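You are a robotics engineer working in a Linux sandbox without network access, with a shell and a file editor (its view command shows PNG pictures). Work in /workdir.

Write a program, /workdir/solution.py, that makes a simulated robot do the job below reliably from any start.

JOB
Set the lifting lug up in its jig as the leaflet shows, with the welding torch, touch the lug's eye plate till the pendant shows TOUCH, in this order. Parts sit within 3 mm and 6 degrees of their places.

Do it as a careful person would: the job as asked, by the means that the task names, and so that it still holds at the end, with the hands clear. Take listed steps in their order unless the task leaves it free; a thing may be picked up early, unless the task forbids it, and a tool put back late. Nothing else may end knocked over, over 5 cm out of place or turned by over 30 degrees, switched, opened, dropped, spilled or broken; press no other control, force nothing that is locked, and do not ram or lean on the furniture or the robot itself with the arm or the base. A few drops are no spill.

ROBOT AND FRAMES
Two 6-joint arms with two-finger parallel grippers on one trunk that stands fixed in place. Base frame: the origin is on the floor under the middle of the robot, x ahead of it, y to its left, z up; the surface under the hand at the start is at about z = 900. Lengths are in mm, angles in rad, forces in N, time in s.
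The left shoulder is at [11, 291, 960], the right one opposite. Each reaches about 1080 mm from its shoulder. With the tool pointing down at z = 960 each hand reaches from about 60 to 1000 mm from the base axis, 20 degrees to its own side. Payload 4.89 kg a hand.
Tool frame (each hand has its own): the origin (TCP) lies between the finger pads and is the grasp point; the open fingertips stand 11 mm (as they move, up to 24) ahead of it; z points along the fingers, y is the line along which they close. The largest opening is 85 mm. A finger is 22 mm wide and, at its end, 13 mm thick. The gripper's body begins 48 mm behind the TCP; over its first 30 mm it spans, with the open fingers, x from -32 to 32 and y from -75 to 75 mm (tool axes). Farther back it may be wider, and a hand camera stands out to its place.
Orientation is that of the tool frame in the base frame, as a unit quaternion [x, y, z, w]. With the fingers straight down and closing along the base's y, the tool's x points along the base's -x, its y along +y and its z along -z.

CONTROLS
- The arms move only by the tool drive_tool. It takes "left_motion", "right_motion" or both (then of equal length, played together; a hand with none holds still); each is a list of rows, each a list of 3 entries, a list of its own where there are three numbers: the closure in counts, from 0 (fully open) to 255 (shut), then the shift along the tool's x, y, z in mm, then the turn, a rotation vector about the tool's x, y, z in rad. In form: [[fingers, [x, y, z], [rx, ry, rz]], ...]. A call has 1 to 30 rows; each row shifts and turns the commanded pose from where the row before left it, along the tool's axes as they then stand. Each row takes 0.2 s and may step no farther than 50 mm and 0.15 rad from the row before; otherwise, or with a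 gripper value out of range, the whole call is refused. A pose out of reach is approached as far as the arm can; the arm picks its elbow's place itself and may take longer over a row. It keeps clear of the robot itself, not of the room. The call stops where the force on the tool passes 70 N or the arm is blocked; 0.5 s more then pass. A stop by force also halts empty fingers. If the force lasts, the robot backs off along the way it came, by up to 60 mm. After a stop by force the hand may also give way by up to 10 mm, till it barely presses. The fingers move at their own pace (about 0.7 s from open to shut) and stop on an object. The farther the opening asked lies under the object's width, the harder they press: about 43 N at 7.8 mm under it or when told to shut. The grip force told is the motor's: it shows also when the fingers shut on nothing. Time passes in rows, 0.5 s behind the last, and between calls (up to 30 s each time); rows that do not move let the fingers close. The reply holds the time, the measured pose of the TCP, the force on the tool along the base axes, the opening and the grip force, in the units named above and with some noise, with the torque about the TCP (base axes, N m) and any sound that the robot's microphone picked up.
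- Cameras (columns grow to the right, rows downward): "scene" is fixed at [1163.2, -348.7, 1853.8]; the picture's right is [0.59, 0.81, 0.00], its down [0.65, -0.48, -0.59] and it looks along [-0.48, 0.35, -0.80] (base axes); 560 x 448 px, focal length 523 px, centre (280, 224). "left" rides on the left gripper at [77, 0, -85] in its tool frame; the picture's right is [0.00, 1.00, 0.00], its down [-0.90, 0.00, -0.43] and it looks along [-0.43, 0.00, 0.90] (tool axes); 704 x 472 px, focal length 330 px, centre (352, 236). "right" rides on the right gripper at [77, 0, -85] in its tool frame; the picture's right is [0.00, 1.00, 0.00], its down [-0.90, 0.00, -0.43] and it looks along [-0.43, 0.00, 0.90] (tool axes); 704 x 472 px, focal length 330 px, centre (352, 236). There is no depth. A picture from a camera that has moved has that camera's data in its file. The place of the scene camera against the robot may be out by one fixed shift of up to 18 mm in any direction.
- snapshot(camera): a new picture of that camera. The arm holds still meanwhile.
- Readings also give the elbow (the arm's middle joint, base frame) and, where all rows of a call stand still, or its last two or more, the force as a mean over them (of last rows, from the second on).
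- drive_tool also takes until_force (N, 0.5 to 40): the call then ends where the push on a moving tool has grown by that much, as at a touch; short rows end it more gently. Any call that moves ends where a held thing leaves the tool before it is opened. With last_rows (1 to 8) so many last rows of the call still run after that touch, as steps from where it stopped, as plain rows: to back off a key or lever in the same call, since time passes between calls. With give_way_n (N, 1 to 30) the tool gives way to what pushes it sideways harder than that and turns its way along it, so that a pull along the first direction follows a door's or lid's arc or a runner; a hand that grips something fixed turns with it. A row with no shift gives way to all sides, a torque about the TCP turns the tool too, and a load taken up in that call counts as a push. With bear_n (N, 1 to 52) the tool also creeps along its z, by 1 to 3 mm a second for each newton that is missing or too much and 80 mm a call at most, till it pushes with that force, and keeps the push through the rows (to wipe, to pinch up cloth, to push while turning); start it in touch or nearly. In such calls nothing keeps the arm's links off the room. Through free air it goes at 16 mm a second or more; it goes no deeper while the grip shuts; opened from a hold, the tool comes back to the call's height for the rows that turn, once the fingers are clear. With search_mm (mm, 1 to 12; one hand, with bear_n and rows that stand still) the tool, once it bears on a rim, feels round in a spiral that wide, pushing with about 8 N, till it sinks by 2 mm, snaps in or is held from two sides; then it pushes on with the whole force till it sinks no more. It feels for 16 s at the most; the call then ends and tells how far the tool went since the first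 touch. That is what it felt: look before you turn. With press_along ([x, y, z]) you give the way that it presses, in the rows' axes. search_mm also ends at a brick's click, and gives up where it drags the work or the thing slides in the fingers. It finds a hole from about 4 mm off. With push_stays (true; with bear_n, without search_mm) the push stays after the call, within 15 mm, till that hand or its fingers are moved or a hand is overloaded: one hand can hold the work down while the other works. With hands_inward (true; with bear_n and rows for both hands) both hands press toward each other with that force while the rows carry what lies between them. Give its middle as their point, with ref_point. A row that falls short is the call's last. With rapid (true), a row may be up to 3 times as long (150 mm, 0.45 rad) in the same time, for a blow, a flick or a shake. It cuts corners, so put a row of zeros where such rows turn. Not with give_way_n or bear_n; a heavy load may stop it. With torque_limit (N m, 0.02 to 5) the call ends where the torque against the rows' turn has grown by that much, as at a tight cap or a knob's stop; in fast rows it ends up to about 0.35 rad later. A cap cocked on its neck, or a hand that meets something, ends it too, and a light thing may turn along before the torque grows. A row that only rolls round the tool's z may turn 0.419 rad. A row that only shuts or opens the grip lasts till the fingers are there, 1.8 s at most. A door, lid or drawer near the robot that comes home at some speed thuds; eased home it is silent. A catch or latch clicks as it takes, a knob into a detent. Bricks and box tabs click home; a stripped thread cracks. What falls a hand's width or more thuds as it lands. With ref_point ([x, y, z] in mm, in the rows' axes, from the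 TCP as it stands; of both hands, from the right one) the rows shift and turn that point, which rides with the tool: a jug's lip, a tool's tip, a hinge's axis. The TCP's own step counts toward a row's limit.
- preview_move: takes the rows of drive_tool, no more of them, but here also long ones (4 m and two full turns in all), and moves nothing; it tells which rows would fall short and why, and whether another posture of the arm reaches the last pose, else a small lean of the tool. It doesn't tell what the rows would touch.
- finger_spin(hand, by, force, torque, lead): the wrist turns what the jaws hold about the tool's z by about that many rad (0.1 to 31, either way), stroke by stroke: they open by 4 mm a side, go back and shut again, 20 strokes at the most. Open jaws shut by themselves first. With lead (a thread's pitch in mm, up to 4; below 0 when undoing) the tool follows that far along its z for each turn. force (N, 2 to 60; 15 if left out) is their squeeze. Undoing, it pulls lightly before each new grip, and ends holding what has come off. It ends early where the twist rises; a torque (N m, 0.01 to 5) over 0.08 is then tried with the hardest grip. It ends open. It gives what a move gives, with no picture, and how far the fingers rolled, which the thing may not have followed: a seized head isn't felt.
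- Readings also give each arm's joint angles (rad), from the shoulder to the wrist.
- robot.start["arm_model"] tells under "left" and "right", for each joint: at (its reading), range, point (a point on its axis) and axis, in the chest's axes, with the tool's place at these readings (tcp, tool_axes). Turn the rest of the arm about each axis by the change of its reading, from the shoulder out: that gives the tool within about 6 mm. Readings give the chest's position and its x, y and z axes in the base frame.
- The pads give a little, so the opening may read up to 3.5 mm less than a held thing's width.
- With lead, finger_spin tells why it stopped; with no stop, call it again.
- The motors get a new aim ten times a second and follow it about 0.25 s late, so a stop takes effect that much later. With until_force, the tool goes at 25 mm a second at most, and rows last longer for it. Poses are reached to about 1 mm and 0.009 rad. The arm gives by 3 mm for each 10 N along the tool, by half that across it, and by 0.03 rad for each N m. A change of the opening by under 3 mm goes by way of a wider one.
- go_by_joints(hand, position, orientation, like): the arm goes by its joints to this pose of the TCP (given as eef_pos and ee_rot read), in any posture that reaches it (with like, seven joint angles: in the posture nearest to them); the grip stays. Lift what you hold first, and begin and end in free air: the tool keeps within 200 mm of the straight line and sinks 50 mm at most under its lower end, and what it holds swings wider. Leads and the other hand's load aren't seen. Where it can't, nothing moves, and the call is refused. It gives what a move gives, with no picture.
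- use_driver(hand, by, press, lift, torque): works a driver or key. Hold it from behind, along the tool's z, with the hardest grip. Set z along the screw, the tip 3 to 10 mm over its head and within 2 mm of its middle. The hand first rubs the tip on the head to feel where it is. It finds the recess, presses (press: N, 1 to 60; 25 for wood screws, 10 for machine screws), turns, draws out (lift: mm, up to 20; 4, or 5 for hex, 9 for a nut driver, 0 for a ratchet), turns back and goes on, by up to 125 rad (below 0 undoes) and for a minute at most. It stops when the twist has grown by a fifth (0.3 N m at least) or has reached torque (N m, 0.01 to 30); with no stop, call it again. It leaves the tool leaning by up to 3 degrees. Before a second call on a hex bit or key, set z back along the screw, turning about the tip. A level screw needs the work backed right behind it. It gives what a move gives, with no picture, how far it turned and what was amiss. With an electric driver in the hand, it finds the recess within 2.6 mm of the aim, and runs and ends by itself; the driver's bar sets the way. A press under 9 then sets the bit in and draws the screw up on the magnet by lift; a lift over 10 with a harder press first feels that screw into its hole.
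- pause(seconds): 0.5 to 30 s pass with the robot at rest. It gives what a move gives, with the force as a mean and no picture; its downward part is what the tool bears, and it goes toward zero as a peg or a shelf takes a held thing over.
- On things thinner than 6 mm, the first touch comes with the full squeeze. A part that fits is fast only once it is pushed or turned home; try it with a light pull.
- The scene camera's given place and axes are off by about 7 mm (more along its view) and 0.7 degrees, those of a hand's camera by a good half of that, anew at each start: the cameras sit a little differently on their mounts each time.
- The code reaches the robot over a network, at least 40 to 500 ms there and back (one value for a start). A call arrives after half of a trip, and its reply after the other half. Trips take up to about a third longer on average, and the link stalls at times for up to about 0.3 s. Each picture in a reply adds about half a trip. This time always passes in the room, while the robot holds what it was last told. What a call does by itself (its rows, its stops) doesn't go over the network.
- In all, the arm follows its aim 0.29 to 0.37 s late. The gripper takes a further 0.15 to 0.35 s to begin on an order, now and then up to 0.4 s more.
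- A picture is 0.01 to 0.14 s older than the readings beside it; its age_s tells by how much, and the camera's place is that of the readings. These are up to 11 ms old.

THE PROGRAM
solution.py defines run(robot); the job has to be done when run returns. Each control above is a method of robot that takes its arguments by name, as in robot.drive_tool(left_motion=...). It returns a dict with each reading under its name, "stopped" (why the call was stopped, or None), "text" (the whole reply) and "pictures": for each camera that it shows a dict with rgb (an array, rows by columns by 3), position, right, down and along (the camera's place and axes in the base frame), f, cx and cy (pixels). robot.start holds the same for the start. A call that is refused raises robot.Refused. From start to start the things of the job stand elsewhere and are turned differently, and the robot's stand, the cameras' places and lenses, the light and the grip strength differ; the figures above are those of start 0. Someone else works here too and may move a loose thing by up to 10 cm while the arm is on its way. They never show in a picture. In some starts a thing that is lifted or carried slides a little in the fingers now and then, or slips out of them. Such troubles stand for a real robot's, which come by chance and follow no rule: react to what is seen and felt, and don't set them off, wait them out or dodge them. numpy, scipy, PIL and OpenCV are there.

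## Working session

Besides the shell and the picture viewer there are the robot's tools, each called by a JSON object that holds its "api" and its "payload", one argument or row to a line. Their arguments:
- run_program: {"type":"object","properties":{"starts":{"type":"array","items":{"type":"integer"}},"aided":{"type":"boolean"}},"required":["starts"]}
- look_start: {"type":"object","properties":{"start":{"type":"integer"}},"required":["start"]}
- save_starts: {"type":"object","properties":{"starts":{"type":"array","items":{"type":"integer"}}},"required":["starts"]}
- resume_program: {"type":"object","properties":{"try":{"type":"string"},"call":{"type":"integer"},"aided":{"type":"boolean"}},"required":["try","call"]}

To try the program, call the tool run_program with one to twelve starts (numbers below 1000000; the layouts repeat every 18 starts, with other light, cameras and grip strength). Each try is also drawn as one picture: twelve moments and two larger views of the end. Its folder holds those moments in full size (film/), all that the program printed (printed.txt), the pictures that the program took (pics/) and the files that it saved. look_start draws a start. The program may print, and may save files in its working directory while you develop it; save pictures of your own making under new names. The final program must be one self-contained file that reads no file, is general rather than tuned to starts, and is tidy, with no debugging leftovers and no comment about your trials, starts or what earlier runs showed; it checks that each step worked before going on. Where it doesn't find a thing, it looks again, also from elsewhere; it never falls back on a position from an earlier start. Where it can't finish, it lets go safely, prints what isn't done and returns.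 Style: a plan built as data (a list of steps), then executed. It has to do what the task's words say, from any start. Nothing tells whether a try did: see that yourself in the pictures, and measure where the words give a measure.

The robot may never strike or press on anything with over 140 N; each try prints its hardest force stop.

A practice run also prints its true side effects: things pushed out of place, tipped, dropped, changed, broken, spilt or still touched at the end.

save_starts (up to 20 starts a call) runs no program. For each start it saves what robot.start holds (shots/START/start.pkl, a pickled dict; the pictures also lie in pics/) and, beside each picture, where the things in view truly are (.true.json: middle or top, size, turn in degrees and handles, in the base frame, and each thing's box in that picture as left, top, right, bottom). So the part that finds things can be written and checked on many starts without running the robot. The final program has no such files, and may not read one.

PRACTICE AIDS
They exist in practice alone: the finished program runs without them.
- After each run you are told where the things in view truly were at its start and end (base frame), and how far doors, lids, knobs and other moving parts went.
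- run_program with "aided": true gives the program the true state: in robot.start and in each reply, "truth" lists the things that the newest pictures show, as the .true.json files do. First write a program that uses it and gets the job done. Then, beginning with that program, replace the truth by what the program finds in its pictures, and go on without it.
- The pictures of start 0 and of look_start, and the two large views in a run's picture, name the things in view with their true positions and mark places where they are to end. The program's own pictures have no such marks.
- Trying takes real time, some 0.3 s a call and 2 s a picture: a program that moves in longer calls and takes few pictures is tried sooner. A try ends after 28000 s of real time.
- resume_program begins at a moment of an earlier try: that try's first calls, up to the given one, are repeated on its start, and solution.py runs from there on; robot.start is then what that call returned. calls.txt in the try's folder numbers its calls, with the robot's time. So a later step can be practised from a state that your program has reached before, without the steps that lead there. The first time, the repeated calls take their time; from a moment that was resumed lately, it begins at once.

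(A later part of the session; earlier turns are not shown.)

{"api": "run_program", "payload": {
  "starts": [414,415,416,417,429,431,421,424]
}}

```text
start 414: the program ran to its end; ended at 1252 s after 434 calls; force stops 0; side effects: none; picture: runs/038_start414/film.png
truly, at the start (base frame, mm): lug jig middle [435.0, 15.0, 946.0], turned -90.0 degrees; slotted pad middle [390.0, -227.0, 918.0], turned -76.0 degrees; eye plate middle [483.0, -305.0, 949.0], turned -90.0 degrees; gusset middle [483.0, -152.0, 929.0], turned 0.0 degrees; gusset middle [483.0, -212.0, 929.0], turned 0.0 degrees; locating pin middle [411.0, -315.0, 930.0], turned -90.0 degrees; welding torch middle [804.0, 88.0, 917.0], turned 118.0 degrees; arc enable button middle [582.0, -324.0, 961.0], slid to -0.0 (shut 0.0, open 2.0); upright steel tab middle [632.0, 145.0, 929.0], turned -90.0 degrees; clear button middle [583.0, -359.0, 963.0], slid to -0.0 (shut 0.0, open 2.0); steel base plate middle [591.0, 153.0, 905.0], turned -90.0 degrees; voltage trim knob middle [622.0, -314.0, 971.0], turned to -0.0 degrees (shut -90.0, open 90.0); leaflet middle [433.0, 354.0, 1033.0], turned -89.0 degrees; gas test button middle [585.0, -394.0, 961.0], slid to -0.0 (shut 0.0, open 2.0); wire jog button middle [586.0, -429.0, 961.0], slid to -0.0 (shut 0.0, open 2.0); red welding magnet middle [680.0, 182.0, 943.0], turned 0.0 degrees
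truly, at the end (base frame, mm): lug jig middle [435.0, 15.0, 946.0], turned -90.0 degrees; slotted pad middle [425.0, 15.0, 920.0], turned 90.0 degrees; eye plate middle [425.0, 15.0, 955.0], turned 90.0 degrees; gusset middle [410.0, 15.0, 936.0], turned 180.0 degrees; gusset middle [441.0, 15.0, 936.0], turned 0.0 degrees; locating pin middle [450.0, 15.0, 972.0], turned -90.0 degrees; welding torch middle [800.0, 88.0, 917.0], turned 111.0 degrees; parts board middle [434.0, -249.0, 915.0], turned -90.0 degrees; arc enable button middle [582.0, -324.0, 961.0], slid to -0.0 (shut 0.0, open 2.0); clear button middle [583.0, -359.0, 963.0], slid to -0.0 (shut 0.0, open 2.0); voltage trim knob middle [622.0, -314.0, 971.0], turned to -0.0 degrees (shut -90.0, open 90.0); gas test button middle [585.0, -394.0, 961.0], slid to -0.0 (shut 0.0, open 2.0); wire jog button middle [586.0, -429.0, 961.0], slid to -0.0 (shut 0.0, open 2.0); pendant power switch middle [662.0, -314.0, 964.0], turned to 12.0 degrees (shut -12.0, open 12.0); control pendant middle [631.0, -375.0, 933.0], turned -88.0 degrees; jog direction switch middle [627.0, -431.0, 964.0], turned to -12.0 degrees (shut -12.0, open 12.0)
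truly, parts that move: arc enable button slides from 0 (shut) to 2 (open) mm: -0 at the start, -0 to -0 on the way, -0 at the end; clear button slides from 0 (shut) to 2 (open) mm: -0 at the start, -0 to -0 on the way, -0 at the end; voltage trim knob turns from -90 (shut) to 90 (open) degrees: -0 at the start, -0 to -0 on the way, -0 at the end; gas test button slides from 0 (shut) to 2 (open) mm: -0 at the start, -0 to -0 on the way, -0 at the end; wire jog button slides from 0 (shut) to 2 (open) mm: -0 at the start, -0 to -0 on the way, -0 at the end; pendant power switch turns from -12 (shut) to 12 (open) degrees: 12 at the start, 12 to 12 on the way, 12 at the end; jog direction switch turns from -12 (shut) to 12 (open) degrees: -12 at the start, -12 to -12 on the way, -12 at the end; emergency stop button slides from 0 (shut) to 5 (open) mm: 0 at the start, 0 to 0 on the way, 0 at the end
trouble (set the pad on the dowels): the thing slipped out of the fingers
trouble (stand a gusset on the other side): the thing slipped out of the fingers
calls 434 pics 100 real 1605 cpu 165

start 415: the program ran to its end; ended at 647 s after 272 calls; force stops 0; side effects: none; picture: runs/038_start415/film.png
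truly, at the start (base frame, mm): lug jig middle [585.0, 115.0, 946.0], turned -90.0 degrees; slotted pad middle [538.0, -36.0, 917.0], turned 65.0 degrees; eye plate middle [633.0, -205.0, 949.0], turned -90.0 degrees; gusset middle [633.0, -52.0, 929.0], turned 0.0 degrees; gusset middle [633.0, -112.0, 929.0], turned 0.0 degrees; locating pin middle [561.0, -215.0, 930.0], turned -90.0 degrees; welding torch middle [954.0, 188.0, 917.0], turned 118.0 degrees; parts board middle [585.0, -150.0, 915.0], turned -90.0 degrees; leaflet middle [582.0, 455.0, 1033.0], turned -90.0 degrees; arc enable button middle [732.0, -224.0, 961.0], slid to -0.0 (shut 0.0, open 2.0); clear button middle [733.0, -259.0, 963.0], slid to -0.0 (shut 0.0, open 2.0); gas test button middle [735.0, -294.0, 961.0], slid to -0.0 (shut 0.0, open 2.0); voltage trim knob middle [772.0, -214.0, 971.0], turned to -0.0 degrees (shut -90.0, open 90.0); steel base plate middle [741.0, 253.0, 905.0], turned -90.0 degrees
truly, at the end (base frame, mm): lug jig middle [585.0, 114.0, 946.0], turned -90.0 degrees; slotted pad middle [575.0, 114.0, 920.0], turned -90.0 degrees; eye plate middle [575.0, 114.0, 955.0], turned 90.0 degrees; gusset middle [560.0, 114.0, 936.0], turned 180.0 degrees; gusset middle [591.0, 114.0, 936.0], turned 0.0 degrees; locating pin middle [600.0, 115.0, 972.0], turned -90.0 degrees; welding torch middle [953.0, 188.0, 917.0], turned 112.0 degrees; parts board middle [585.0, -150.0, 915.0], turned -90.0 degrees; clear button middle [733.0, -259.0, 963.0], slid to -0.0 (shut 0.0, open 2.0); arc enable button middle [732.0, -224.0, 961.0], slid to -0.0 (shut 0.0, open 2.0); gas test button middle [735.0, -294.0, 961.0], slid to -0.0 (shut 0.0, open 2.0); leaflet middle [582.0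, 455.0, 1033.0], turned -90.0 degrees
truly, parts that move: arc enable button slides from 0 (shut) to 2 (open) mm: -0 at the start, -0 to -0 on the way, -0 at the end; clear button slides from 0 (shut) to 2 (open) mm: -0 at the start, -0 to -0 on the way, -0 at the end; gas test button slides from 0 (shut) to 2 (open) mm: -0 at the start, -0 to -0 on the way, -0 at the end; voltage trim knob turns from -90 (shut) to 90 (open) degrees: -0 at the start, -0 to -0 on the way, -0 at the end; pendant power switch turns from -12 (shut) to 12 (open) degrees: 12 at the start, 12 to 12 on the way, 12 at the end; wire jog button slides from 0 (shut) to 2 (open) mm: -0 at the start, -0 to -0 on the way, -0 at the end; jog direction switch turns from -12 (shut) to 12 (open) degrees: -12 at the start, -12 to -12 on the way, -12 at the end; emergency stop button slides from 0 (shut) to 5 (open) mm: 0 at the start, 0 to 0 on the way, 0 at the end
calls 272 pics 62 real 944 cpu 87

start 416: the program ran to its end; ended at 655 s after 267 calls; force stops 0; side effects: none; picture: runs/038_start416/film.png
truly, at the start (base frame, mm): lug jig middle [585.0, 15.0, 946.0], turned -90.0 degrees; slotted pad middle [514.0, -153.0, 920.0], turned 179.0 degrees; eye plate middle [633.0, -305.0, 949.0], turned -90.0 degrees; gusset middle [633.0, -152.0, 929.0], turned 0.0 degrees; gusset middle [633.0, -212.0, 929.0], turned 0.0 degrees; locating pin middle [561.0, -315.0, 930.0], turned -90.0 degrees; welding torch middle [954.0, 88.0, 917.0], turned 118.0 degrees; parts board middle [585.0, -250.0, 915.0], turned -90.0 degrees; arc enable button middle [732.0, -324.0, 961.0], slid to -0.0 (shut 0.0, open 2.0); leaflet middle [585.0, 355.0, 1033.0], turned -90.0 degrees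; clear button middle [733.0, -359.0, 963.0], slid to -0.0 (shut 0.0, open 2.0); voltage trim knob middle [772.0, -314.0, 971.0], turned to -0.0 degrees (shut -90.0, open 90.0); pendant power switch middle [812.0, -314.0, 964.0], turned to 12.0 degrees (shut -12.0, open 12.0); steel base plate middle [741.0, 153.0, 905.0], turned -90.0 degrees; control pendant middle [781.0, -375.0, 933.0], turned -88.0 degrees; jog direction switch middle [777.0, -431.0, 964.0], turned to -12.0 degrees (shut -12.0, open 12.0)
truly, at the end (base frame, mm): lug jig middle [585.0, 15.0, 946.0], turned -90.0 degrees; slotted pad middle [575.0, 15.0, 920.0], turned 90.0 degrees; eye plate middle [575.0, 15.0, 955.0], turned -90.0 degrees; gusset middle [560.0, 15.0, 936.0], turned -180.0 degrees; gusset middle [590.0, 15.0, 936.0], turned 0.0 degrees; locating pin middle [600.0, 15.0, 972.0], turned -90.0 degrees; welding torch middle [954.0, 94.0, 917.0], turned 111.0 degrees; parts board middle [585.0, -252.0, 915.0], turned -90.0 degrees; arc enable button middle [732.0, -324.0, 961.0], slid to -0.0 (shut 0.0, open 2.0)
truly, parts that move: arc enable button slides from 0 (shut) to 2 (open) mm: -0 at the start, -0 to -0 on the way, -0 at the end; clear button slides from 0 (shut) to 2 (open) mm: -0 at the start, -0 to -0 on the way, -0 at the end; voltage trim knob turns from -90 (shut) to 90 (open) degrees: -0 at the start, -0 to -0 on the way, -0 at the end; pendant power switch turns from -12 (shut) to 12 (open) degrees: 12 at the start, 12 to 12 on the way, 12 at the end; jog direction switch turns from -12 (shut) to 12 (open) degrees: -12 at the start, -12 to -12 on the way, -12 at the end; emergency stop button slides from 0 (shut) to 5 (open) mm: 0 at the start, 0 to 0 on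 the way, 0 at the end; gas test button slides from 0 (shut) to 2 (open) mm: -0 at the start, -0 to -0 on the way, -0 at the end; wire jog button slides from 0 (shut) to 2 (open) mm: -0 at the start, -0 to -0 on the way, -0 at the end
calls 267 pics 65 real 937 cpu 98

start 417: the program ran to its end; ended at 754 s after 305 calls; force stops 0; side effects: none; picture: runs/038_start417/film.png
truly, at the start (base frame, mm): lug jig middle [535.0, 115.0, 946.0], turned -90.0 degrees; slotted pad middle [456.0, -146.0, 912.0], turned -179.0 degrees; eye plate middle [583.0, -205.0, 949.0], turned -90.0 degrees; gusset middle [583.0, -52.0, 929.0], turned 0.0 degrees; gusset middle [583.0, -112.0, 929.0], turned 0.0 degrees; locating pin middle [511.0, -215.0, 930.0], turned -90.0 degrees; welding torch middle [904.0, 188.0, 917.0], turned 118.0 degrees; arc enable button middle [682.0, -224.0, 961.0], slid to -0.0 (shut 0.0, open 2.0); clear button middle [683.0, -259.0, 963.0], slid to -0.0 (shut 0.0, open 2.0); parts board middle [535.0, -150.0, 915.0], turned -90.0 degrees; leaflet middle [535.0, 455.0, 1033.0], turned -90.0 degrees; gas test button middle [685.0, -294.0, 961.0], slid to -0.0 (shut 0.0, open 2.0); voltage trim knob middle [722.0, -214.0, 971.0], turned to -0.0 degrees (shut -90.0, open 90.0); wire jog button middle [686.0, -329.0, 961.0], slid to -0.0 (shut 0.0, open 2.0); steel base plate middle [691.0, 253.0, 905.0], turned -90.0 degrees; jog direction switch middle [727.0, -331.0, 964.0], turned to -12.0 degrees (shut -12.0, open 12.0)
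truly, at the end (base frame, mm): lug jig middle [535.0, 115.0, 946.0], turned -90.0 degrees; slotted pad middle [525.0, 115.0, 920.0], turned -90.0 degrees; eye plate middle [525.0, 115.0, 955.0], turned 90.0 degrees; gusset middle [509.0, 115.0, 936.0], turned -180.0 degrees; gusset middle [540.0, 115.0, 936.0], turned 0.0 degrees; locating pin middle [549.0, 115.0, 972.0], turned -91.0 degrees; welding torch middle [900.0, 187.0, 917.0], turned 112.0 degrees; parts board middle [535.0, -150.0, 915.0], turned -90.0 degrees; clear button middle [683.0, -259.0, 963.0], slid to -0.0 (shut 0.0, open 2.0); arc enable button middle [682.0, -224.0, 961.0], slid to -0.0 (shut 0.0, open 2.0); gas test button middle [685.0, -294.0, 961.0], slid to -0.0 (shut 0.0, open 2.0); wire jog button middle [686.0, -329.0, 961.0], slid to -0.0 (shut 0.0, open 2.0); voltage trim knob middle [722.0, -214.0, 971.0], turned to -0.0 degrees (shut -90.0, open 90.0); leaflet middle [535.0, 455.0, 1033.0], turned -90.0 degrees; jog direction switch middle [727.0, -331.0, 964.0], turned to -12.0 degrees (shut -12.0, open 12.0)
truly, parts that move: arc enable button slides from 0 (shut) to 2 (open) mm: -0 at the start, -0 to -0 on the way, -0 at the end; clear button slides from 0 (shut) to 2 (open) mm: -0 at the start, -0 to -0 on the way, -0 at the end; gas test button slides from 0 (shut) to 2 (open) mm: -0 at the start, -0 to -0 on the way, -0 at the end; voltage trim knob turns from -90 (shut) to 90 (open) degrees: -0 at the start, -0 to -0 on the way, -0 at the end; wire jog button slides from 0 (shut) to 2 (open) mm: -0 at the start, -0 to -0 on the way, -0 at the end; jog direction switch turns from -12 (shut) to 12 (open) degrees: -12 at the start, -12 to -12 on the way, -12 at the end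; pendant power switch turns from -12 (shut) to 12 (open) degrees: 12 at the start, 12 to 12 on the way, 12 at the end; emergency stop button slides from 0 (shut) to 5 (open) mm: 0 at the start, 0 to 0 on the way, 0 at the end
trouble (set the pad on the dowels): the thing slipped out of the fingers
calls 305 pics 74 real 1049 cpu 118

start 429: the program ran to its end; ended at 5142 s after 1300 calls; force stops 0; side effects: none; picture: runs/038_start429/film.png
truly, at the start (base frame, mm): lug jig middle [437.0, 101.0, 946.0], turned 177.0 degrees; slotted pad middle [427.0, -94.0, 920.0], turned -90.0 degrees; eye plate middle [483.0, -205.0, 949.0], turned -90.0 degrees; gusset middle [483.0, -52.0, 929.0], turned 0.0 degrees; gusset middle [483.0, -112.0, 929.0], turned 0.0 degrees; locating pin middle [411.0, -215.0, 930.0], turned -90.0 degrees; welding torch middle [804.0, 188.0, 917.0], turned 118.0 degrees; arc enable button middle [582.0, -224.0, 961.0], slid to -0.0 (shut 0.0, open 2.0); clear button middle [583.0, -259.0, 963.0], slid to -0.0 (shut 0.0, open 2.0); voltage trim knob middle [622.0, -214.0, 971.0], turned to -0.0 degrees (shut -90.0, open 90.0); gas test button middle [585.0, -294.0, 961.0], slid to -0.0 (shut 0.0, open 2.0); parts board middle [435.0, -150.0, 915.0], turned -90.0 degrees; wire jog button middle [586.0, -329.0, 961.0], slid to -0.0 (shut 0.0, open 2.0); pendant power switch middle [662.0, -214.0, 964.0], turned to 12.0 degrees (shut -12.0, open 12.0); jog direction switch middle [627.0, -331.0, 964.0], turned to -12.0 degrees (shut -12.0, open 12.0); control pendant middle [631.0, -275.0, 933.0], turned -88.0 degrees
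truly, at the end (base frame, mm): lug jig middle [435.0, 76.0, 946.0], turned 177.0 degrees; slotted pad middle [435.0, 85.0, 920.0], turned 177.0 degrees; eye plate middle [434.0, 65.0, 955.0], turned -3.0 degrees; gusset middle [436.0, 101.0, 936.0], turned 87.0 degrees; gusset middle [434.0, 54.0, 939.0], turned -93.0 degrees; locating pin middle [655.0, -69.0, 912.0], turned 179.0 degrees; welding torch middle [804.0, 188.0, 917.0], turned 118.0 degrees; clear button middle [583.0, -259.0, 963.0], slid to -0.0 (shut 0.0, open 2.0); arc enable button middle [582.0, -224.0, 961.0], slid to -0.0 (shut 0.0, open 2.0); gas test button middle [585.0, -294.0, 961.0], slid to -0.0 (shut 0.0, open 2.0); wire jog button middle [586.0, -329.0, 961.0], slid to -0.0 (shut 0.0, open 2.0); voltage trim knob middle [622.0, -214.0, 971.0], turned to -0.0 degrees (shut -90.0, open 90.0); parts board middle [440.0, -149.0, 915.0], turned -89.0 degrees; jog direction switch middle [627.0, -331.0, 964.0], turned to -12.0 degrees (shut -12.0, open 12.0); emergency stop button middle [662.0, -329.0, 979.0], slid to 0.0 (shut 0.0, open 5.0); control pendant middle [631.0, -275.0, 933.0], turned -88.0 degrees
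truly, parts that move: arc enable button slides from 0 (shut) to 2 (open) mm: -0 at the start, -0 to -0 on the way, -0 at the end; clear button slides from 0 (shut) to 2 (open) mm: -0 at the start, -0 to -0 on the way, -0 at the end; voltage trim knob turns from -90 (shut) to 90 (open) degrees: -0 at the start, -0 to -0 on the way, -0 at the end; gas test button slides from 0 (shut) to 2 (open) mm: -0 at the start, -0 to -0 on the way, -0 at the end; wire jog button slides from 0 (shut) to 2 (open) mm: -0 at the start, -0 to -0 on the way, -0 at the end; pendant power switch turns from -12 (shut) to 12 (open) degrees: 12 at the start, 12 to 12 on the way, 12 at the end; jog direction switch turns from -12 (shut) to 12 (open) degrees: -12 at the start, -12 to -12 on the way, -12 at the end; emergency stop button slides from 0 (shut) to 5 (open) mm: 0 at the start, 0 to 0 on the way, 0 at the end
trouble (set the pad on the dowels): the right hand did not catch hold
trouble (set the pad on the dowels): the thing slipped out of the fingers
trouble (push the pin through the eye plate and the post): the pin did not go in
trouble (push the pin through the eye plate and the post): the pin did not go in
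trouble (push the pin through the eye plate and the post): the pin did not go in
trouble (push the pin through the eye plate and the post): the pin did not go in
trouble (push the pin through the eye plate and the post): the pin did not go in
trouble (push the pin through the eye plate and the post): the pin did not go in
trouble (push the pin through the eye plate and the post): the pin did not go in
trouble (stand the eye plate in the long slot): the eye plate lies so that it cannot be taken
trouble (stand the eye plate in the long slot): the right hand did not catch hold
trouble (stand the eye plate in the long slot): the eye plate lies so that it cannot be taken
trouble (stand the eye plate in the long slot): the eye plate was not found
trouble (stand the eye plate in the long slot): the eye plate lies so that it cannot be taken
trouble (stand the eye plate in the long slot): the eye plate was not found
trouble (stand the eye plate in the long slot): the eye plate lies so that it cannot be taken
trouble (stand the eye plate in the long slot): the eye plate lies so that it cannot be taken
trouble (stand the eye plate in the long slot): the eye plate lies so that it cannot be taken
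trouble (stand the eye plate in the long slot): the eye plate lies so that it cannot be taken
trouble (stand the eye plate in the long slot): the eye plate lies so that it cannot be taken
not done: stand the eye plate in the long slot; stand a gusset between the eye plate and the post; push the pin through the eye plate and the post; take the torch; touch the eye plate till the pendant shows TOUCH; put the torch back; look the lug over and take the hands clear
calls 1300 pics 457 real 8609 cpu 3257

start 431: the program ran to its end; ended at 1416 s after 460 calls; force stops 0; side effects: none; picture: runs/038_start431/film.png
truly, at the start (base frame, mm): lug jig middle [501.0, 117.0, 946.0], turned -105.0 degrees; slotted pad middle [457.0, -118.0, 918.0], turned -111.0 degrees; eye plate middle [583.0, -205.0, 949.0], turned -90.0 degrees; gusset middle [583.0, -52.0, 929.0], turned 0.0 degrees; gusset middle [583.0, -112.0, 929.0], turned 0.0 degrees; locating pin middle [511.0, -214.0, 930.0], turned -90.0 degrees; welding torch middle [904.0, 188.0, 917.0], turned 118.0 degrees; parts board middle [535.0, -150.0, 915.0], turned -90.0 degrees; arc enable button middle [682.0, -224.0, 961.0], slid to -0.0 (shut 0.0, open 2.0); clear button middle [683.0, -259.0, 963.0], slid to -0.0 (shut 0.0, open 2.0); gas test button middle [685.0, -294.0, 961.0], slid to -0.0 (shut 0.0, open 2.0); voltage trim knob middle [722.0, -214.0, 971.0], turned to -0.0 degrees (shut -90.0, open 90.0); leaflet middle [535.0, 455.0, 1033.0], turned -90.0 degrees; wire jog button middle [686.0, -329.0, 961.0], slid to -0.0 (shut 0.0, open 2.0); steel base plate middle [690.0, 253.0, 905.0], turned -90.0 degrees; upright steel tab middle [732.0, 245.0, 929.0], turned -90.0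 degrees
truly, at the end (base frame, mm): lug jig middle [501.0, 117.0, 946.0], turned -105.0 degrees; slotted pad middle [491.0, 120.0, 920.0], turned 75.0 degrees; eye plate middle [491.0, 120.0, 955.0], turned 75.0 degrees; gusset middle [545.0, -2.0, 902.0], turned 42.0 degrees; gusset middle [506.0, 116.0, 936.0], turned -14.0 degrees; locating pin middle [511.0, -216.0, 930.0], turned -90.0 degrees; welding torch middle [904.0, 188.0, 917.0], turned 118.0 degrees; parts board middle [535.0, -151.0, 915.0], turned -90.0 degrees; clear button middle [683.0, -259.0, 963.0], slid to -0.0 (shut 0.0, open 2.0); arc enable button middle [682.0, -224.0, 961.0], slid to -0.0 (shut 0.0, open 2.0); gas test button middle [685.0, -294.0, 961.0], slid to -0.0 (shut 0.0, open 2.0); wire jog button middle [686.0, -329.0, 961.0], slid to -0.0 (shut 0.0, open 2.0); voltage trim knob middle [722.0, -214.0, 971.0], turned to -0.0 degrees (shut -90.0, open 90.0); leaflet middle [535.0, 455.0, 1033.0], turned -90.0 degrees; jog direction switch middle [727.0, -330.0, 964.0], turned to -12.0 degrees (shut -12.0, open 12.0)
truly, parts that move: arc enable button slides from 0 (shut) to 2 (open) mm: -0 at the start, -0 to -0 on the way, -0 at the end; clear button slides from 0 (shut) to 2 (open) mm: -0 at the start, -0 to -0 on the way, -0 at the end; gas test button slides from 0 (shut) to 2 (open) mm: -0 at the start, -0 to -0 on the way, -0 at the end; voltage trim knob turns from -90 (shut) to 90 (open) degrees: -0 at the start, -0 to -0 on the way, -0 at the end; wire jog button slides from 0 (shut) to 2 (open) mm: -0 at the start, -0 to -0 on the way, -0 at the end; pendant power switch turns from -12 (shut) to 12 (open) degrees: 12 at the start, 12 to 12 on the way, 12 at the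 end; jog direction switch turns from -12 (shut) to 12 (open) degrees: -12 at the start, -12 to -12 on the way, -12 at the end; emergency stop button slides from 0 (shut) to 5 (open) mm: 0 at the start, 0 to 0 on the way, 0 at the end
trouble (stand a gusset on the other side): the thing slipped out of the fingers
trouble (stand a gusset on the other side): something is in the way at the outer gusset
trouble (stand a gusset on the other side): the outer gusset lies so that it cannot be taken
trouble (stand a gusset on the other side): something is in the way at the outer gusset
trouble (stand a gusset on the other side): the outer gusset lies so that it cannot be taken
trouble (stand a gusset on the other side): the outer gusset lies so that it cannot be taken
trouble (stand a gusset on the other side): the outer gusset lies so that it cannot be taken
trouble (stand a gusset on the other side): the outer gusset lies so that it cannot be taken
trouble (stand a gusset on the other side): the outer gusset lies so that it cannot be taken
trouble (stand a gusset on the other side): something is in the way at the outer gusset
trouble (stand a gusset on the other side): the outer gusset lies so that it cannot be taken
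trouble (stand a gusset on the other side): the outer gusset lies so that it cannot be taken
not done: stand a gusset on the other side; push the pin through the eye plate and the post; take the torch; touch the eye plate till the pendant shows TOUCH; put the torch back; look the lug over and take the hands clear
calls 460 pics 152 real 1781 cpu 379

start 421: the program ran to its end; ended at 846 s after 317 calls; force stops 0; side effects: none; picture: runs/038_start421/film.png
truly, at the start (base frame, mm): lug jig middle [467.0, 39.0, 946.0], turned 165.0 degrees; slotted pad middle [410.0, -163.0, 920.0], turned -43.0 degrees; eye plate middle [533.0, -305.0, 949.0], turned -90.0 degrees; gusset middle [533.0, -152.0, 929.0], turned 0.0 degrees; gusset middle [533.0, -212.0, 929.0], turned 0.0 degrees; locating pin middle [461.0, -315.0, 930.0], turned -90.0 degrees; welding torch middle [854.0, 88.0, 917.0], turned 118.0 degrees; leaflet middle [485.0, 355.0, 1033.0], turned -90.0 degrees; parts board middle [485.0, -250.0, 915.0], turned -90.0 degrees; steel base plate middle [641.0, 153.0, 905.0], turned -90.0 degrees; short stop pin middle [629.0, 270.0, 910.0], turned -90.0 degrees; upright steel tab middle [682.0, 145.0, 929.0], turned -90.0 degrees; arc enable button middle [632.0, -324.0, 961.0], slid to -0.0 (shut 0.0, open 2.0); clear button middle [633.0, -359.0, 963.0], slid to -0.0 (shut 0.0, open 2.0); voltage trim knob middle [672.0, -314.0, 971.0], turned to -0.0 degrees (shut -90.0, open 90.0); red welding magnet middle [730.0, 182.0, 943.0], turned 0.0 degrees
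truly, at the end (base frame, mm): lug jig middle [467.0, 39.0, 946.0], turned 165.0 degrees; slotted pad middle [470.0, 49.0, 920.0], turned 165.0 degrees; eye plate middle [470.0, 49.0, 955.0], turned -15.0 degrees; gusset middle [474.0, 63.0, 936.0], turned 75.0 degrees; gusset middle [466.0, 34.0, 936.0], turned -105.0 degrees; locating pin middle [463.0, 26.0, 972.0], turned 165.0 degrees; welding torch middle [853.0, 90.0, 917.0], turned 111.0 degrees; parts board middle [485.0, -250.0, 915.0], turned -90.0 degrees; arc enable button middle [632.0, -324.0, 961.0], slid to -0.0 (shut 0.0, open 2.0); clear button middle [633.0, -359.0, 963.0], slid to -0.0 (shut 0.0, open 2.0); voltage trim knob middle [672.0, -314.0, 971.0], turned to -0.0 degrees (shut -90.0, open 90.0); gas test button middle [635.0, -394.0, 961.0], slid to -0.0 (shut 0.0, open 2.0); wire jog button middle [636.0, -429.0, 961.0], slid to -0.0 (shut 0.0, open 2.0); pendant power switch middle [712.0, -314.0, 964.0], turned to 12.0 degrees (shut -12.0, open 12.0); control pendant middle [681.0, -375.0, 933.0], turned -88.0 degrees; jog direction switch middle [677.0, -431.0, 964.0], turned to -12.0 degrees (shut -12.0, open 12.0)
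truly, parts that move: arc enable button slides from 0 (shut) to 2 (open) mm: -0 at the start, -0 to -0 on the way, -0 at the end; clear button slides from 0 (shut) to 2 (open) mm: -0 at the start, -0 to -0 on the way, -0 at the end; voltage trim knob turns from -90 (shut) to 90 (open) degrees: -0 at the start, -0 to -0 on the way, -0 at the end; gas test button slides from 0 (shut) to 2 (open) mm: -0 at the start, -0 to -0 on the way, -0 at the end; pendant power switch turns from -12 (shut) to 12 (open) degrees: 12 at the start, 12 to 12 on the way, 12 at the end; wire jog button slides from 0 (shut) to 2 (open) mm: -0 at the start, -0 to -0 on the way, -0 at the end; torch trigger turns from 0 (shut) to 9 (open) degrees: -0 at the start, -0 to -0 on the way, -0 at the end; jog direction switch turns from -12 (shut) to 12 (open) degrees: -12 at the start, -12 to -12 on the way, -12 at the end
calls 317 pics 73 real 1190 cpu 148

start 424: the program ran to its end; ended at 650 s after 278 calls; force stops 0; side effects: none; picture: runs/038_start424/film.png
truly, at the start (base frame, mm): lug jig middle [408.0, -3.0, 946.0], turned -41.0 degrees; slotted pad middle [390.0, -208.0, 920.0], turned 100.0 degrees; eye plate middle [483.0, -305.0, 949.0], turned -90.0 degrees; gusset middle [483.0, -152.0, 929.0], turned 0.0 degrees; gusset middle [483.0, -212.0, 929.0], turned 0.0 degrees; locating pin middle [411.0, -315.0, 930.0], turned -90.0 degrees; welding torch middle [804.0, 88.0, 917.0], turned 118.0 degrees; arc enable button middle [582.0, -324.0, 961.0], slid to -0.0 (shut 0.0, open 2.0); parts board middle [435.0, -250.0, 915.0], turned -90.0 degrees; clear button middle [583.0, -359.0, 963.0], slid to -0.0 (shut 0.0, open 2.0); voltage trim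 knob middle [622.0, -314.0, 971.0], turned to -0.0 degrees (shut -90.0, open 90.0); leaflet middle [435.0, 355.0, 1033.0], turned -90.0 degrees; gas test button middle [585.0, -394.0, 961.0], slid to -0.0 (shut 0.0, open 2.0); steel base plate middle [591.0, 153.0, 905.0], turned -90.0 degrees; upright steel tab middle [632.0, 145.0, 929.0], turned -90.0 degrees; wire jog button middle [586.0, -429.0, 961.0], slid to -0.0 (shut 0.0, open 2.0)
truly, at the end (base frame, mm): lug jig middle [408.0, -3.0, 946.0], turned -41.0 degrees; slotted pad middle [401.0, -11.0, 920.0], turned -41.0 degrees; eye plate middle [401.0, -11.0, 955.0], turned -40.0 degrees; gusset middle [392.0, -23.0, 936.0], turned -131.0 degrees; gusset middle [411.0, 0.0, 936.0], turned 49.0 degrees; locating pin middle [417.0, 8.0, 972.0], turned -40.0 degrees; welding torch middle [802.0, 88.0, 917.0], turned 111.0 degrees; parts board middle [435.0, -250.0, 915.0], turned -90.0 degrees; arc enable button middle [582.0, -324.0, 961.0], slid to -0.0 (shut 0.0, open 2.0); clear button middle [583.0, -359.0, 963.0], slid to -0.0 (shut 0.0, open 2.0); voltage trim knob middle [622.0, -314.0, 971.0], turned to -0.0 degrees (shut -90.0, open 90.0); gas test button middle [585.0, -394.0, 961.0], slid to -0.0 (shut 0.0, open 2.0); wire jog button middle [586.0, -429.0, 961.0], slid to -0.0 (shut 0.0, open 2.0); pendant power switch middle [662.0, -314.0, 964.0], turned to 12.0 degrees (shut -12.0, open 12.0); control pendant middle [631.0, -375.0, 933.0], turned -88.0 degrees; jog direction switch middle [627.0, -431.0, 964.0], turned to -12.0 degrees (shut -12.0, open 12.0)
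truly, parts that move: arc enable button slides from 0 (shut) to 2 (open) mm: -0 at the start, -0 to -0 on the way, -0 at the end; clear button slides from 0 (shut) to 2 (open) mm: -0 at the start, -0 to -0 on the way, -0 at the end; voltage trim knob turns from -90 (shut) to 90 (open) degrees: -0 at the start, -0 to -0 on the way, -0 at the end; gas test button slides from 0 (shut) to 2 (open) mm: -0 at the start, -0 to -0 on the way, -0 at the end; wire jog button slides from 0 (shut) to 2 (open) mm: -0 at the start, -0 to -0 on the way, -0 at the end; pendant power switch turns from -12 (shut) to 12 (open) degrees: 12 at the start, 12 to 12 on the way, 12 at the end; jog direction switch turns from -12 (shut) to 12 (open) degrees: -12 at the start, -12 to -12 on the way, -12 at the end; torch trigger turns from 0 (shut) to 9 (open) degrees: -0 at the start, -0 to -0 on the way, -0 at the end
calls 278 pics 66 real 935 cpu 97
```

```bash
cd /workdir; L=runs/038_start429/log.txt; n=$(grep -n "## outer gusset call" $L | head -1 | cut -d: -f1); sed -n "$n,\$p" $L | grep -v "refine\|rummage\|settle" | head -90 | cut -c1-190
```

```text
## outer gusset call 146 t386.5 cpu67
 look 38 right call 148
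 look 39 right call 150
  fit BOARD v[38, 39] 0.82 d[ 0.1  0.  -0.  -0.  -0.   0. ] -> [ 440.2 -148.4  899.4] y-89.5 t0.0
  best GUSSET v[38, 39] 0.74 d[ 0.4 59.9  0.   0.1  0.1  0. ] -> [487.7 -50.  917.4] y0.5 t0.2
  choose_grasp: outer gusset [ 9.5  0.  32.   0.  -0.   0. ] cost 0.00
 look 40 right call 152
  fit GUSSET v[40] 0.72 d[-0.  -0.5 -0.  -0.   0.   0.3] -> [487.7 -50.5 917.4] y0.9 t0.2
 c155 t411.4 r [497.  -49.7 951.8] y-179.4 t0.2 F[-0.4  0.5 -0.4] w19.8 {'until_force': 5}  
  shut: w4.6 F[-0.8 -0.2  0.1]
 look 41 right call 164
  fit GUSSET v[41] 0.73 d[-0.1  0.1 -1.2  0.   0.9 -0. ] -> [ 439.4  129.7 1009.2] y86.7 t0.5
  best GUSSET v[41] 0.74 d[ 0.1  0.1  1.1  0.   1.4 -0. ] -> [ 439.4  129.9 1008.4] y86.7 t0.9
  fit JIG v[41] 0.94 d[ 0.2  0.2 -0.3 -0.1  0.   0. ] -> [437.3 100.9 899.2] y176.7 t0.1
 c165 t434.0 r [439.5 139.  981.4] y-93.7 t0.2 F[ 0.1 -0.1  0. ] w4.6 {'until_force': 4}  
 c168 t439.6 r [440.2 134.7 966.7] y-93.6 t0.4 F[ 0.6 -0.5 -1.1] w4.6 {'until_force': 4}  
 c170 t444.9 r [438.9 135.5 955.5] y-93.6 t0.4 F[0.1 0.  4.3] w4.6 {'until_force': 4}  
  feel_in: True [ 0.3  0.2 -0.9 -0.3  0.1 -0.2]
  insert: True [ 0.3  0.2 -0.9 -0.3  0.1 -0.2] (27s)
 look 42 right call 175
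 look 43 right call 177
  fit JIG v[42, 43] 0.90 d[-0.1 -0.  -0.  -0.  -0.  -0. ] -> [437.6 101.2 899.4] y176.6 t0.0
  fit PAD v[42, 43] 0.83 d[ 0.2  0.1  0.7 -0.1  0.1 -0. ] -> [438.  111.  920.1] y176.6 t0.2
  fit EYE v[42, 43] 0.78 d[-0.2  0.2 -0.3  0.2  0.   0.1] -> [438.2 110.8 923.8] y176.7 t0.2
  fit GUSSET v[42, 43] 0.81 d[ 0.4  0.1  0.  -0.3  0.1  0.1] -> [437.1  95.6 924.1] y-93.3 t0.3
  fit GUSSET v[42, 43] 0.69 d[ 0.2  0.1 -0.   0.4  0.1  0. ] -> [438.8 126.2 924.1] y86.6 t0.3
## pin call 177 t460.8 cpu72
 look 44 right call 179
 look 45 right call 181
  fit BOARD v[44, 45] 0.79 d[-0.2 -0.2  0.  -0.  -0.  -0. ] -> [ 440.  -148.2  899.4] y-89.5 t0.0
  best PIN v[44, 45] 0.78 d[ 2.1 -0.3  0.4  0.  -0.   0.3] -> [ 390.7 -213.5  929.8] y0.8 t0.0
  choose_pin_grasp: 83.0 [-13.    0.   16.3   0.   -0.    0. ] roll -30
 look 46 right call 183
  fit PIN v[46] 0.74 d[ 0.2 -0.3 -0.   0.   0.   0. ] -> [ 390.9 -213.7  929.8] y0.8 t0.0
 c186 t485.2 r [ 378.3 -213.3  948.9] y-179.3 t0.4 F[0.3 0.3 0.3] w40.3 {'until_force': 5}  
  shut: w27.8 F[ 0.1  0.1 -0.6]
 look 47 right call 193
  fit PIN v[47] 0.74 d[ 0.1 -0.1 -0.2 -0.  -0.9 -0.2] -> [503.8 192.3 997.5] y-93.8 t0.8
  best PIN v[47] 0.75 d[ 0.2 -0.2  2.6 -0.  -0.8 -0.3] -> [503.7 192.2 997.4] y-93.8 t0.7
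  fit JIG v[47] 0.76 d[ 0.3  0.4  0.1 -0.  -0.1 -0. ] -> [437.3 100.7 899.5] y176.6 t0.1
 c199 t516.0 r [451.8 199.5 986.9] y87.1 t30.2 F[ 0.5  1.6 -1.3] w27.4 {'until_force': 4} stopped in row 6 (right hand): the force on the tool changed by as much as was asked; the commanded 
 c200 t518.2 r [451.6 198.5 986.5] y87.1 t30.2 F[ 0.3  3.8 -1.5] w27.4 {'bear_n': 5, 'give_way_n': 1.5}  
 c201 t519.6 r [451.3 198.  987.1] y87.1 t30.2 F[ 0.6  4.2 -1.9] w27.4 {'until_force': 4} stopped in row 3 (right hand): the force on the tool changed by as much as was asked; the commanded 
 c202 t521.9 r [451.2 197.7 987.1] y87.1 t30.2 F[ 0.5  3.8 -0.6] w27.4 {'bear_n': 5, 'give_way_n': 1.5}  
 c203 t523.5 r [450.6 196.3 987. ] y87.1 t30.2 F[-0.2  1.9 -1. ] w27.4 {'until_force': 4} stopped in row 3 (right hand): the force on the tool changed by as much as was asked; the commanded 
 c204 t525.6 r [451.  195.2 986.9] y86.9 t30.2 F[-0.1  4.5 -0.2] w27.4 {'bear_n': 5, 'give_way_n': 1.5}  
 c205 t527.2 r [451.3 194.3 987.8] y86.8 t30.0 F[-0.7  2.6  0.3] w27.4 {'until_force': 4} stopped in row 3 (right hand): the force on the tool changed by as much as was asked; the commanded 
 c206 t529.3 r [451.5 193.3 987.6] y86.6 t29.9 F[ 0.4  5.1 -0.8] w27.4 {'bear_n': 5, 'give_way_n': 1.5}  
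 c207 t531.1 r [451.3 192.6 987.8] y86.7 t29.9 F[-0.7  2.3 -0.9] w27.4 {'until_force': 4} stopped in row 3 (right hand): the force on the tool changed by as much as was asked; the commanded 
 c208 t533.3 r [451.5 191.6 987.9] y86.6 t29.9 F[0.7 3.5 0. ] w27.4 {'bear_n': 5, 'give_way_n': 1.5}  
  push_pin: None end 0.0 gap 65.5 (36s)
## trouble (push the pin through the eye plate and the post): the pin did not go in
## pin call 210 t538.6 cpu79
  stand_in_slot: False [503.7 193.4 997.4] y-93.5 t0.1
  choose_spot: [640.  -40.2 914.8] y-90.0 t4.4
 c212 t547.2 r [647.5 -28.5 939.5] y90.3 t30.4 F[-0.2 -0.7 -1.3] w27.4 {'until_force': 3} stopped in row 16 (right hand): the force on the tool changed by as much as was asked; the commanded
 look 48 right call 217
 look 49 right call 219
 look 50 right call 221
  examine: True [582.1 -43.5 913.7] y-74.3 t4.4 (33s)
  choose_pin_grasp: 83.0 [-13.    0.   16.3   0.   -0.    0. ] roll -30
 look 51 right call 223
  fit PIN v[51] 0.72 d[-0.1  0.3 -0.   0.   0.  -0.1] -> [582.3 -43.3 913.7] y-74.5 t4.4
 c227 t593.6 r [578.4 -32.9 933.3] y105.2 t4.5 F[-1.3 -0.5  0.2] w40.0 {'until_force': 5}  
  shut: w27.7 F[-0.6 -0.3  0.8]
 look 52 right call 233
  fit PIN v[52] 0.69 d[-0.2 -0.1  0.   0.   1.  -0.5] -> [503.  193.4 996.7] y-94.0 t1.1
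  fit JIG v[52] 0.76 d[ 0.4  0.3  0.1 -0.  -0.1 -0.1] -> [437.2 100.9 899.5] y176.5 t0.1
 c239 t619.4 r [451.1 194.1 985.8] y87.1 t29.7 F[ 0.9  1.  -1.2] w27.2 {'until_force': 4} stopped in row 7 (right hand): the force on the tool changed by as much as was asked; the commanded 
 c240 t621.6 r [451.3 192.6 985.7] y86.9 t29.7 F[ 0.2  2.7 -0.2] w27.2 {'bear_n': 5, 'give_way_n': 1.5}  
 c241 t623.1 r [451.5 190.6 985.5] y87.1 t29.7 F[ 0.3 -0.6 -1.9] w27.2 {'until_force': 4} stopped in row 3 (right hand): the force on the tool changed by as much as was asked; the commanded 
 c242 t625.3 r [450.7 183.7 985.5] y87.0 t29.7 F[-0.1  0.2 -0.3] w27.2 {'bear_n': 5, 'give_way_n': 1.5}  
 c243 t626.9 r [450.2 181.1 986.1] y87.0 t29.7 F[0.1 0.8 0.7] w27.2 {'until_force': 4} stopped in row 3 (right hand): the force on the tool changed by as much as was asked; the commanded pos
 c244 t629.0 r [450.3 180.7 986.4] y86.9 t29.7 F[0.3 4.4 0. ] w27.2 {'bear_n': 5, 'give_way_n': 1.5}  
 c245 t630.4 r [449.8 179.9 986. ] y87.0 t29.8 F[ 0.9  0.  -0.3] w27.2 {'until_force': 4} stopped in row 2 (right hand): the force on the tool changed by as much as was asked; the commanded 
 c246 t632.6 r [450.  179.5 986.7] y86.9 t29.7 F[ 0.6  4.1 -0.4] w27.2 {'bear_n': 5, 'give_way_n': 1.5}  
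 c247 t634.0 r [450.  179.3 986.7] y87.0 t29.8 F[ 0.8  0.2 -0.1] w27.2 {'until_force': 4} stopped in row 2 (right hand): the force on the tool changed by as much as was asked; the commanded 
 c248 t636.1 r [450.1 179.  987. ] y86.9 t29.7 F[-0.4  4.3  0.1] w27.2 {'bear_n': 5, 'give_way_n': 1.5}  
  push_pin: None end 0.0 gap 52.5 (36s)
## trouble (push the pin through the eye plate and the post): the pin did not go in
## pin call 250 t642.0 cpu95
  stand_in_slot: False [503.3 193.6 997.4] y-93.5 t0.2
  choose_spot: [640.  -40.2 914.8] y-90.0 t4.4
 c252 t650.8 r [647.9 -25.9 932.1] y90.6 t29.9 F[-0.3  0.3  0.3] w27.2 {'until_force': 3} stopped in row 18 (right hand): the force on the tool changed by as much as was asked; the commanded
 look 53 right call 257
 look 54 right call 259
 look 55 right call 261
  examine: True [636.4 -38.2 913.9] y-89.9 t4.4 (20s)
  choose_pin_grasp: 83.0 [-13.    0.   16.3   0.   -0.    0. ] roll -30
 look 56 right call 263
```

```bash
cd /workdir; L=runs/038_start431/log.txt; sed -n "/slipped/,\$p" $L | grep -v "refine\|rummage\|settle\| look\|fit JIG\|fit BOARD\|changed_pl\|best GUS\|choose_grasp: NONE" | head -48 | cut -c1-170
```

```text
## trouble (stand a gusset on the other side): the thing slipped out of the fingers
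## outer gusset call 141 t373.2 cpu52
  examine: True [551.8 -11.6 902.5] y41.0 t90.0 (31s)
  choose_pinch: outer gusset slot True NONE
  choose_pinch: outer gusset slot False w23/28 slant 0 [ -0.  -23.3  19.5 -69.3  69.3  69.3] cost 2.31
  fit GUSSET v[43] 0.69 d[ 0.6  1.  -0.1  0.   0.   0.1] -> [552.3 -11.4 901.5] y41.0 t90.0
 c181 t487.0 r [539.1   2.3 931.5] y-48.8 t0.1 F[-0.4  0.8  1.4] w27.4 {'until_force': 5} stopped in row 9 (right hand): the force on the tool changed by as much as was a
## trouble (stand a gusset on the other side): something is in the way at the outer gusset
## outer gusset call 182 t488.9 cpu74
  examine: True [552.  -11.6 901.8] y40.6 t90.0 (25s)
  choose_pinch: outer gusset slot True NONE
  choose_pinch: outer gusset slot False NONE
  choose_sweep: outer gusset in jig [104.9  72.3   3.1] NONE (19s)
## trouble (stand a gusset on the other side): the outer gusset lies so that it cannot be taken
## outer gusset call 188 t505.8 cpu94
  examine: True [551.8 -11.7 902.6] y40.8 t90.0 (31s)
  choose_pinch: outer gusset slot True NONE
  choose_pinch: outer gusset slot False w23/28 slant 0 [ -0.  -23.3  19.5 -69.3 -69.3 -69.3] cost 2.31
  fit GUSSET v[61] 0.64 d[ 0.2  1.3  0.1 -0.   0.  -0.3] -> [551.9 -11.5 901.3] y40.8 t90.0
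 c230 t644.5 r [539.8   3.1 931.1] y131.1 t0.0 F[-1.   0.9  0.1] w27.5 {'until_force': 5} stopped in row 7 (right hand): the force on the tool changed by as much as was a
## trouble (stand a gusset on the other side): something is in the way at the outer gusset
## outer gusset call 231 t646.4 cpu119
  examine: True [551.8 -11.5 902.2] y40.9 t90.0 (18s)
  choose_pinch: outer gusset slot True NONE
  choose_pinch: outer gusset slot False NONE
  choose_sweep: outer gusset in jig [104.9  72.1   3.5] NONE (18s)
## trouble (stand a gusset on the other side): the outer gusset lies so that it cannot be taken
## outer gusset call 237 t660.2 cpu143
  examine: True [551.7 -11.6 902.5] y40.7 t90.0 (27s)
  choose_pinch: outer gusset slot True NONE
  choose_pinch: outer gusset slot False NONE
  choose_sweep: outer gusset in jig [105.   72.2   3.7] NONE (19s)
## trouble (stand a gusset on the other side): the outer gusset lies so that it cannot be taken
## outer gusset call 272 t770.9 cpu185
  examine: True [551.7 -11.9 902.2] y40.0 t90.0 (31s)
  choose_pinch: outer gusset slot True NONE
  choose_pinch: outer gusset slot False NONE
  choose_sweep: outer gusset in jig [104.9  72.4   3.3] NONE (16s)
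## trouble (stand a gusset on the other side): the outer gusset lies so that it cannot be taken
## outer gusset call 307 t887.1 cpu224
  examine: True [551.8 -11.6 902.2] y41.0 t90.0 (30s)
  choose_pinch: outer gusset slot True NONE
  choose_pinch: outer gusset slot False NONE
  choose_sweep: outer gusset in jig [104.9  72.3   3.5] NONE (15s)
## trouble (stand a gusset on the other side): the outer gusset lies so that it cannot be taken
## outer gusset call 342 t1004.1 cpu264
  examine: True [551.7 -11.8 902.1] y39.8 t90.0 (29s)
  choose_pinch: outer gusset slot True NONE
```

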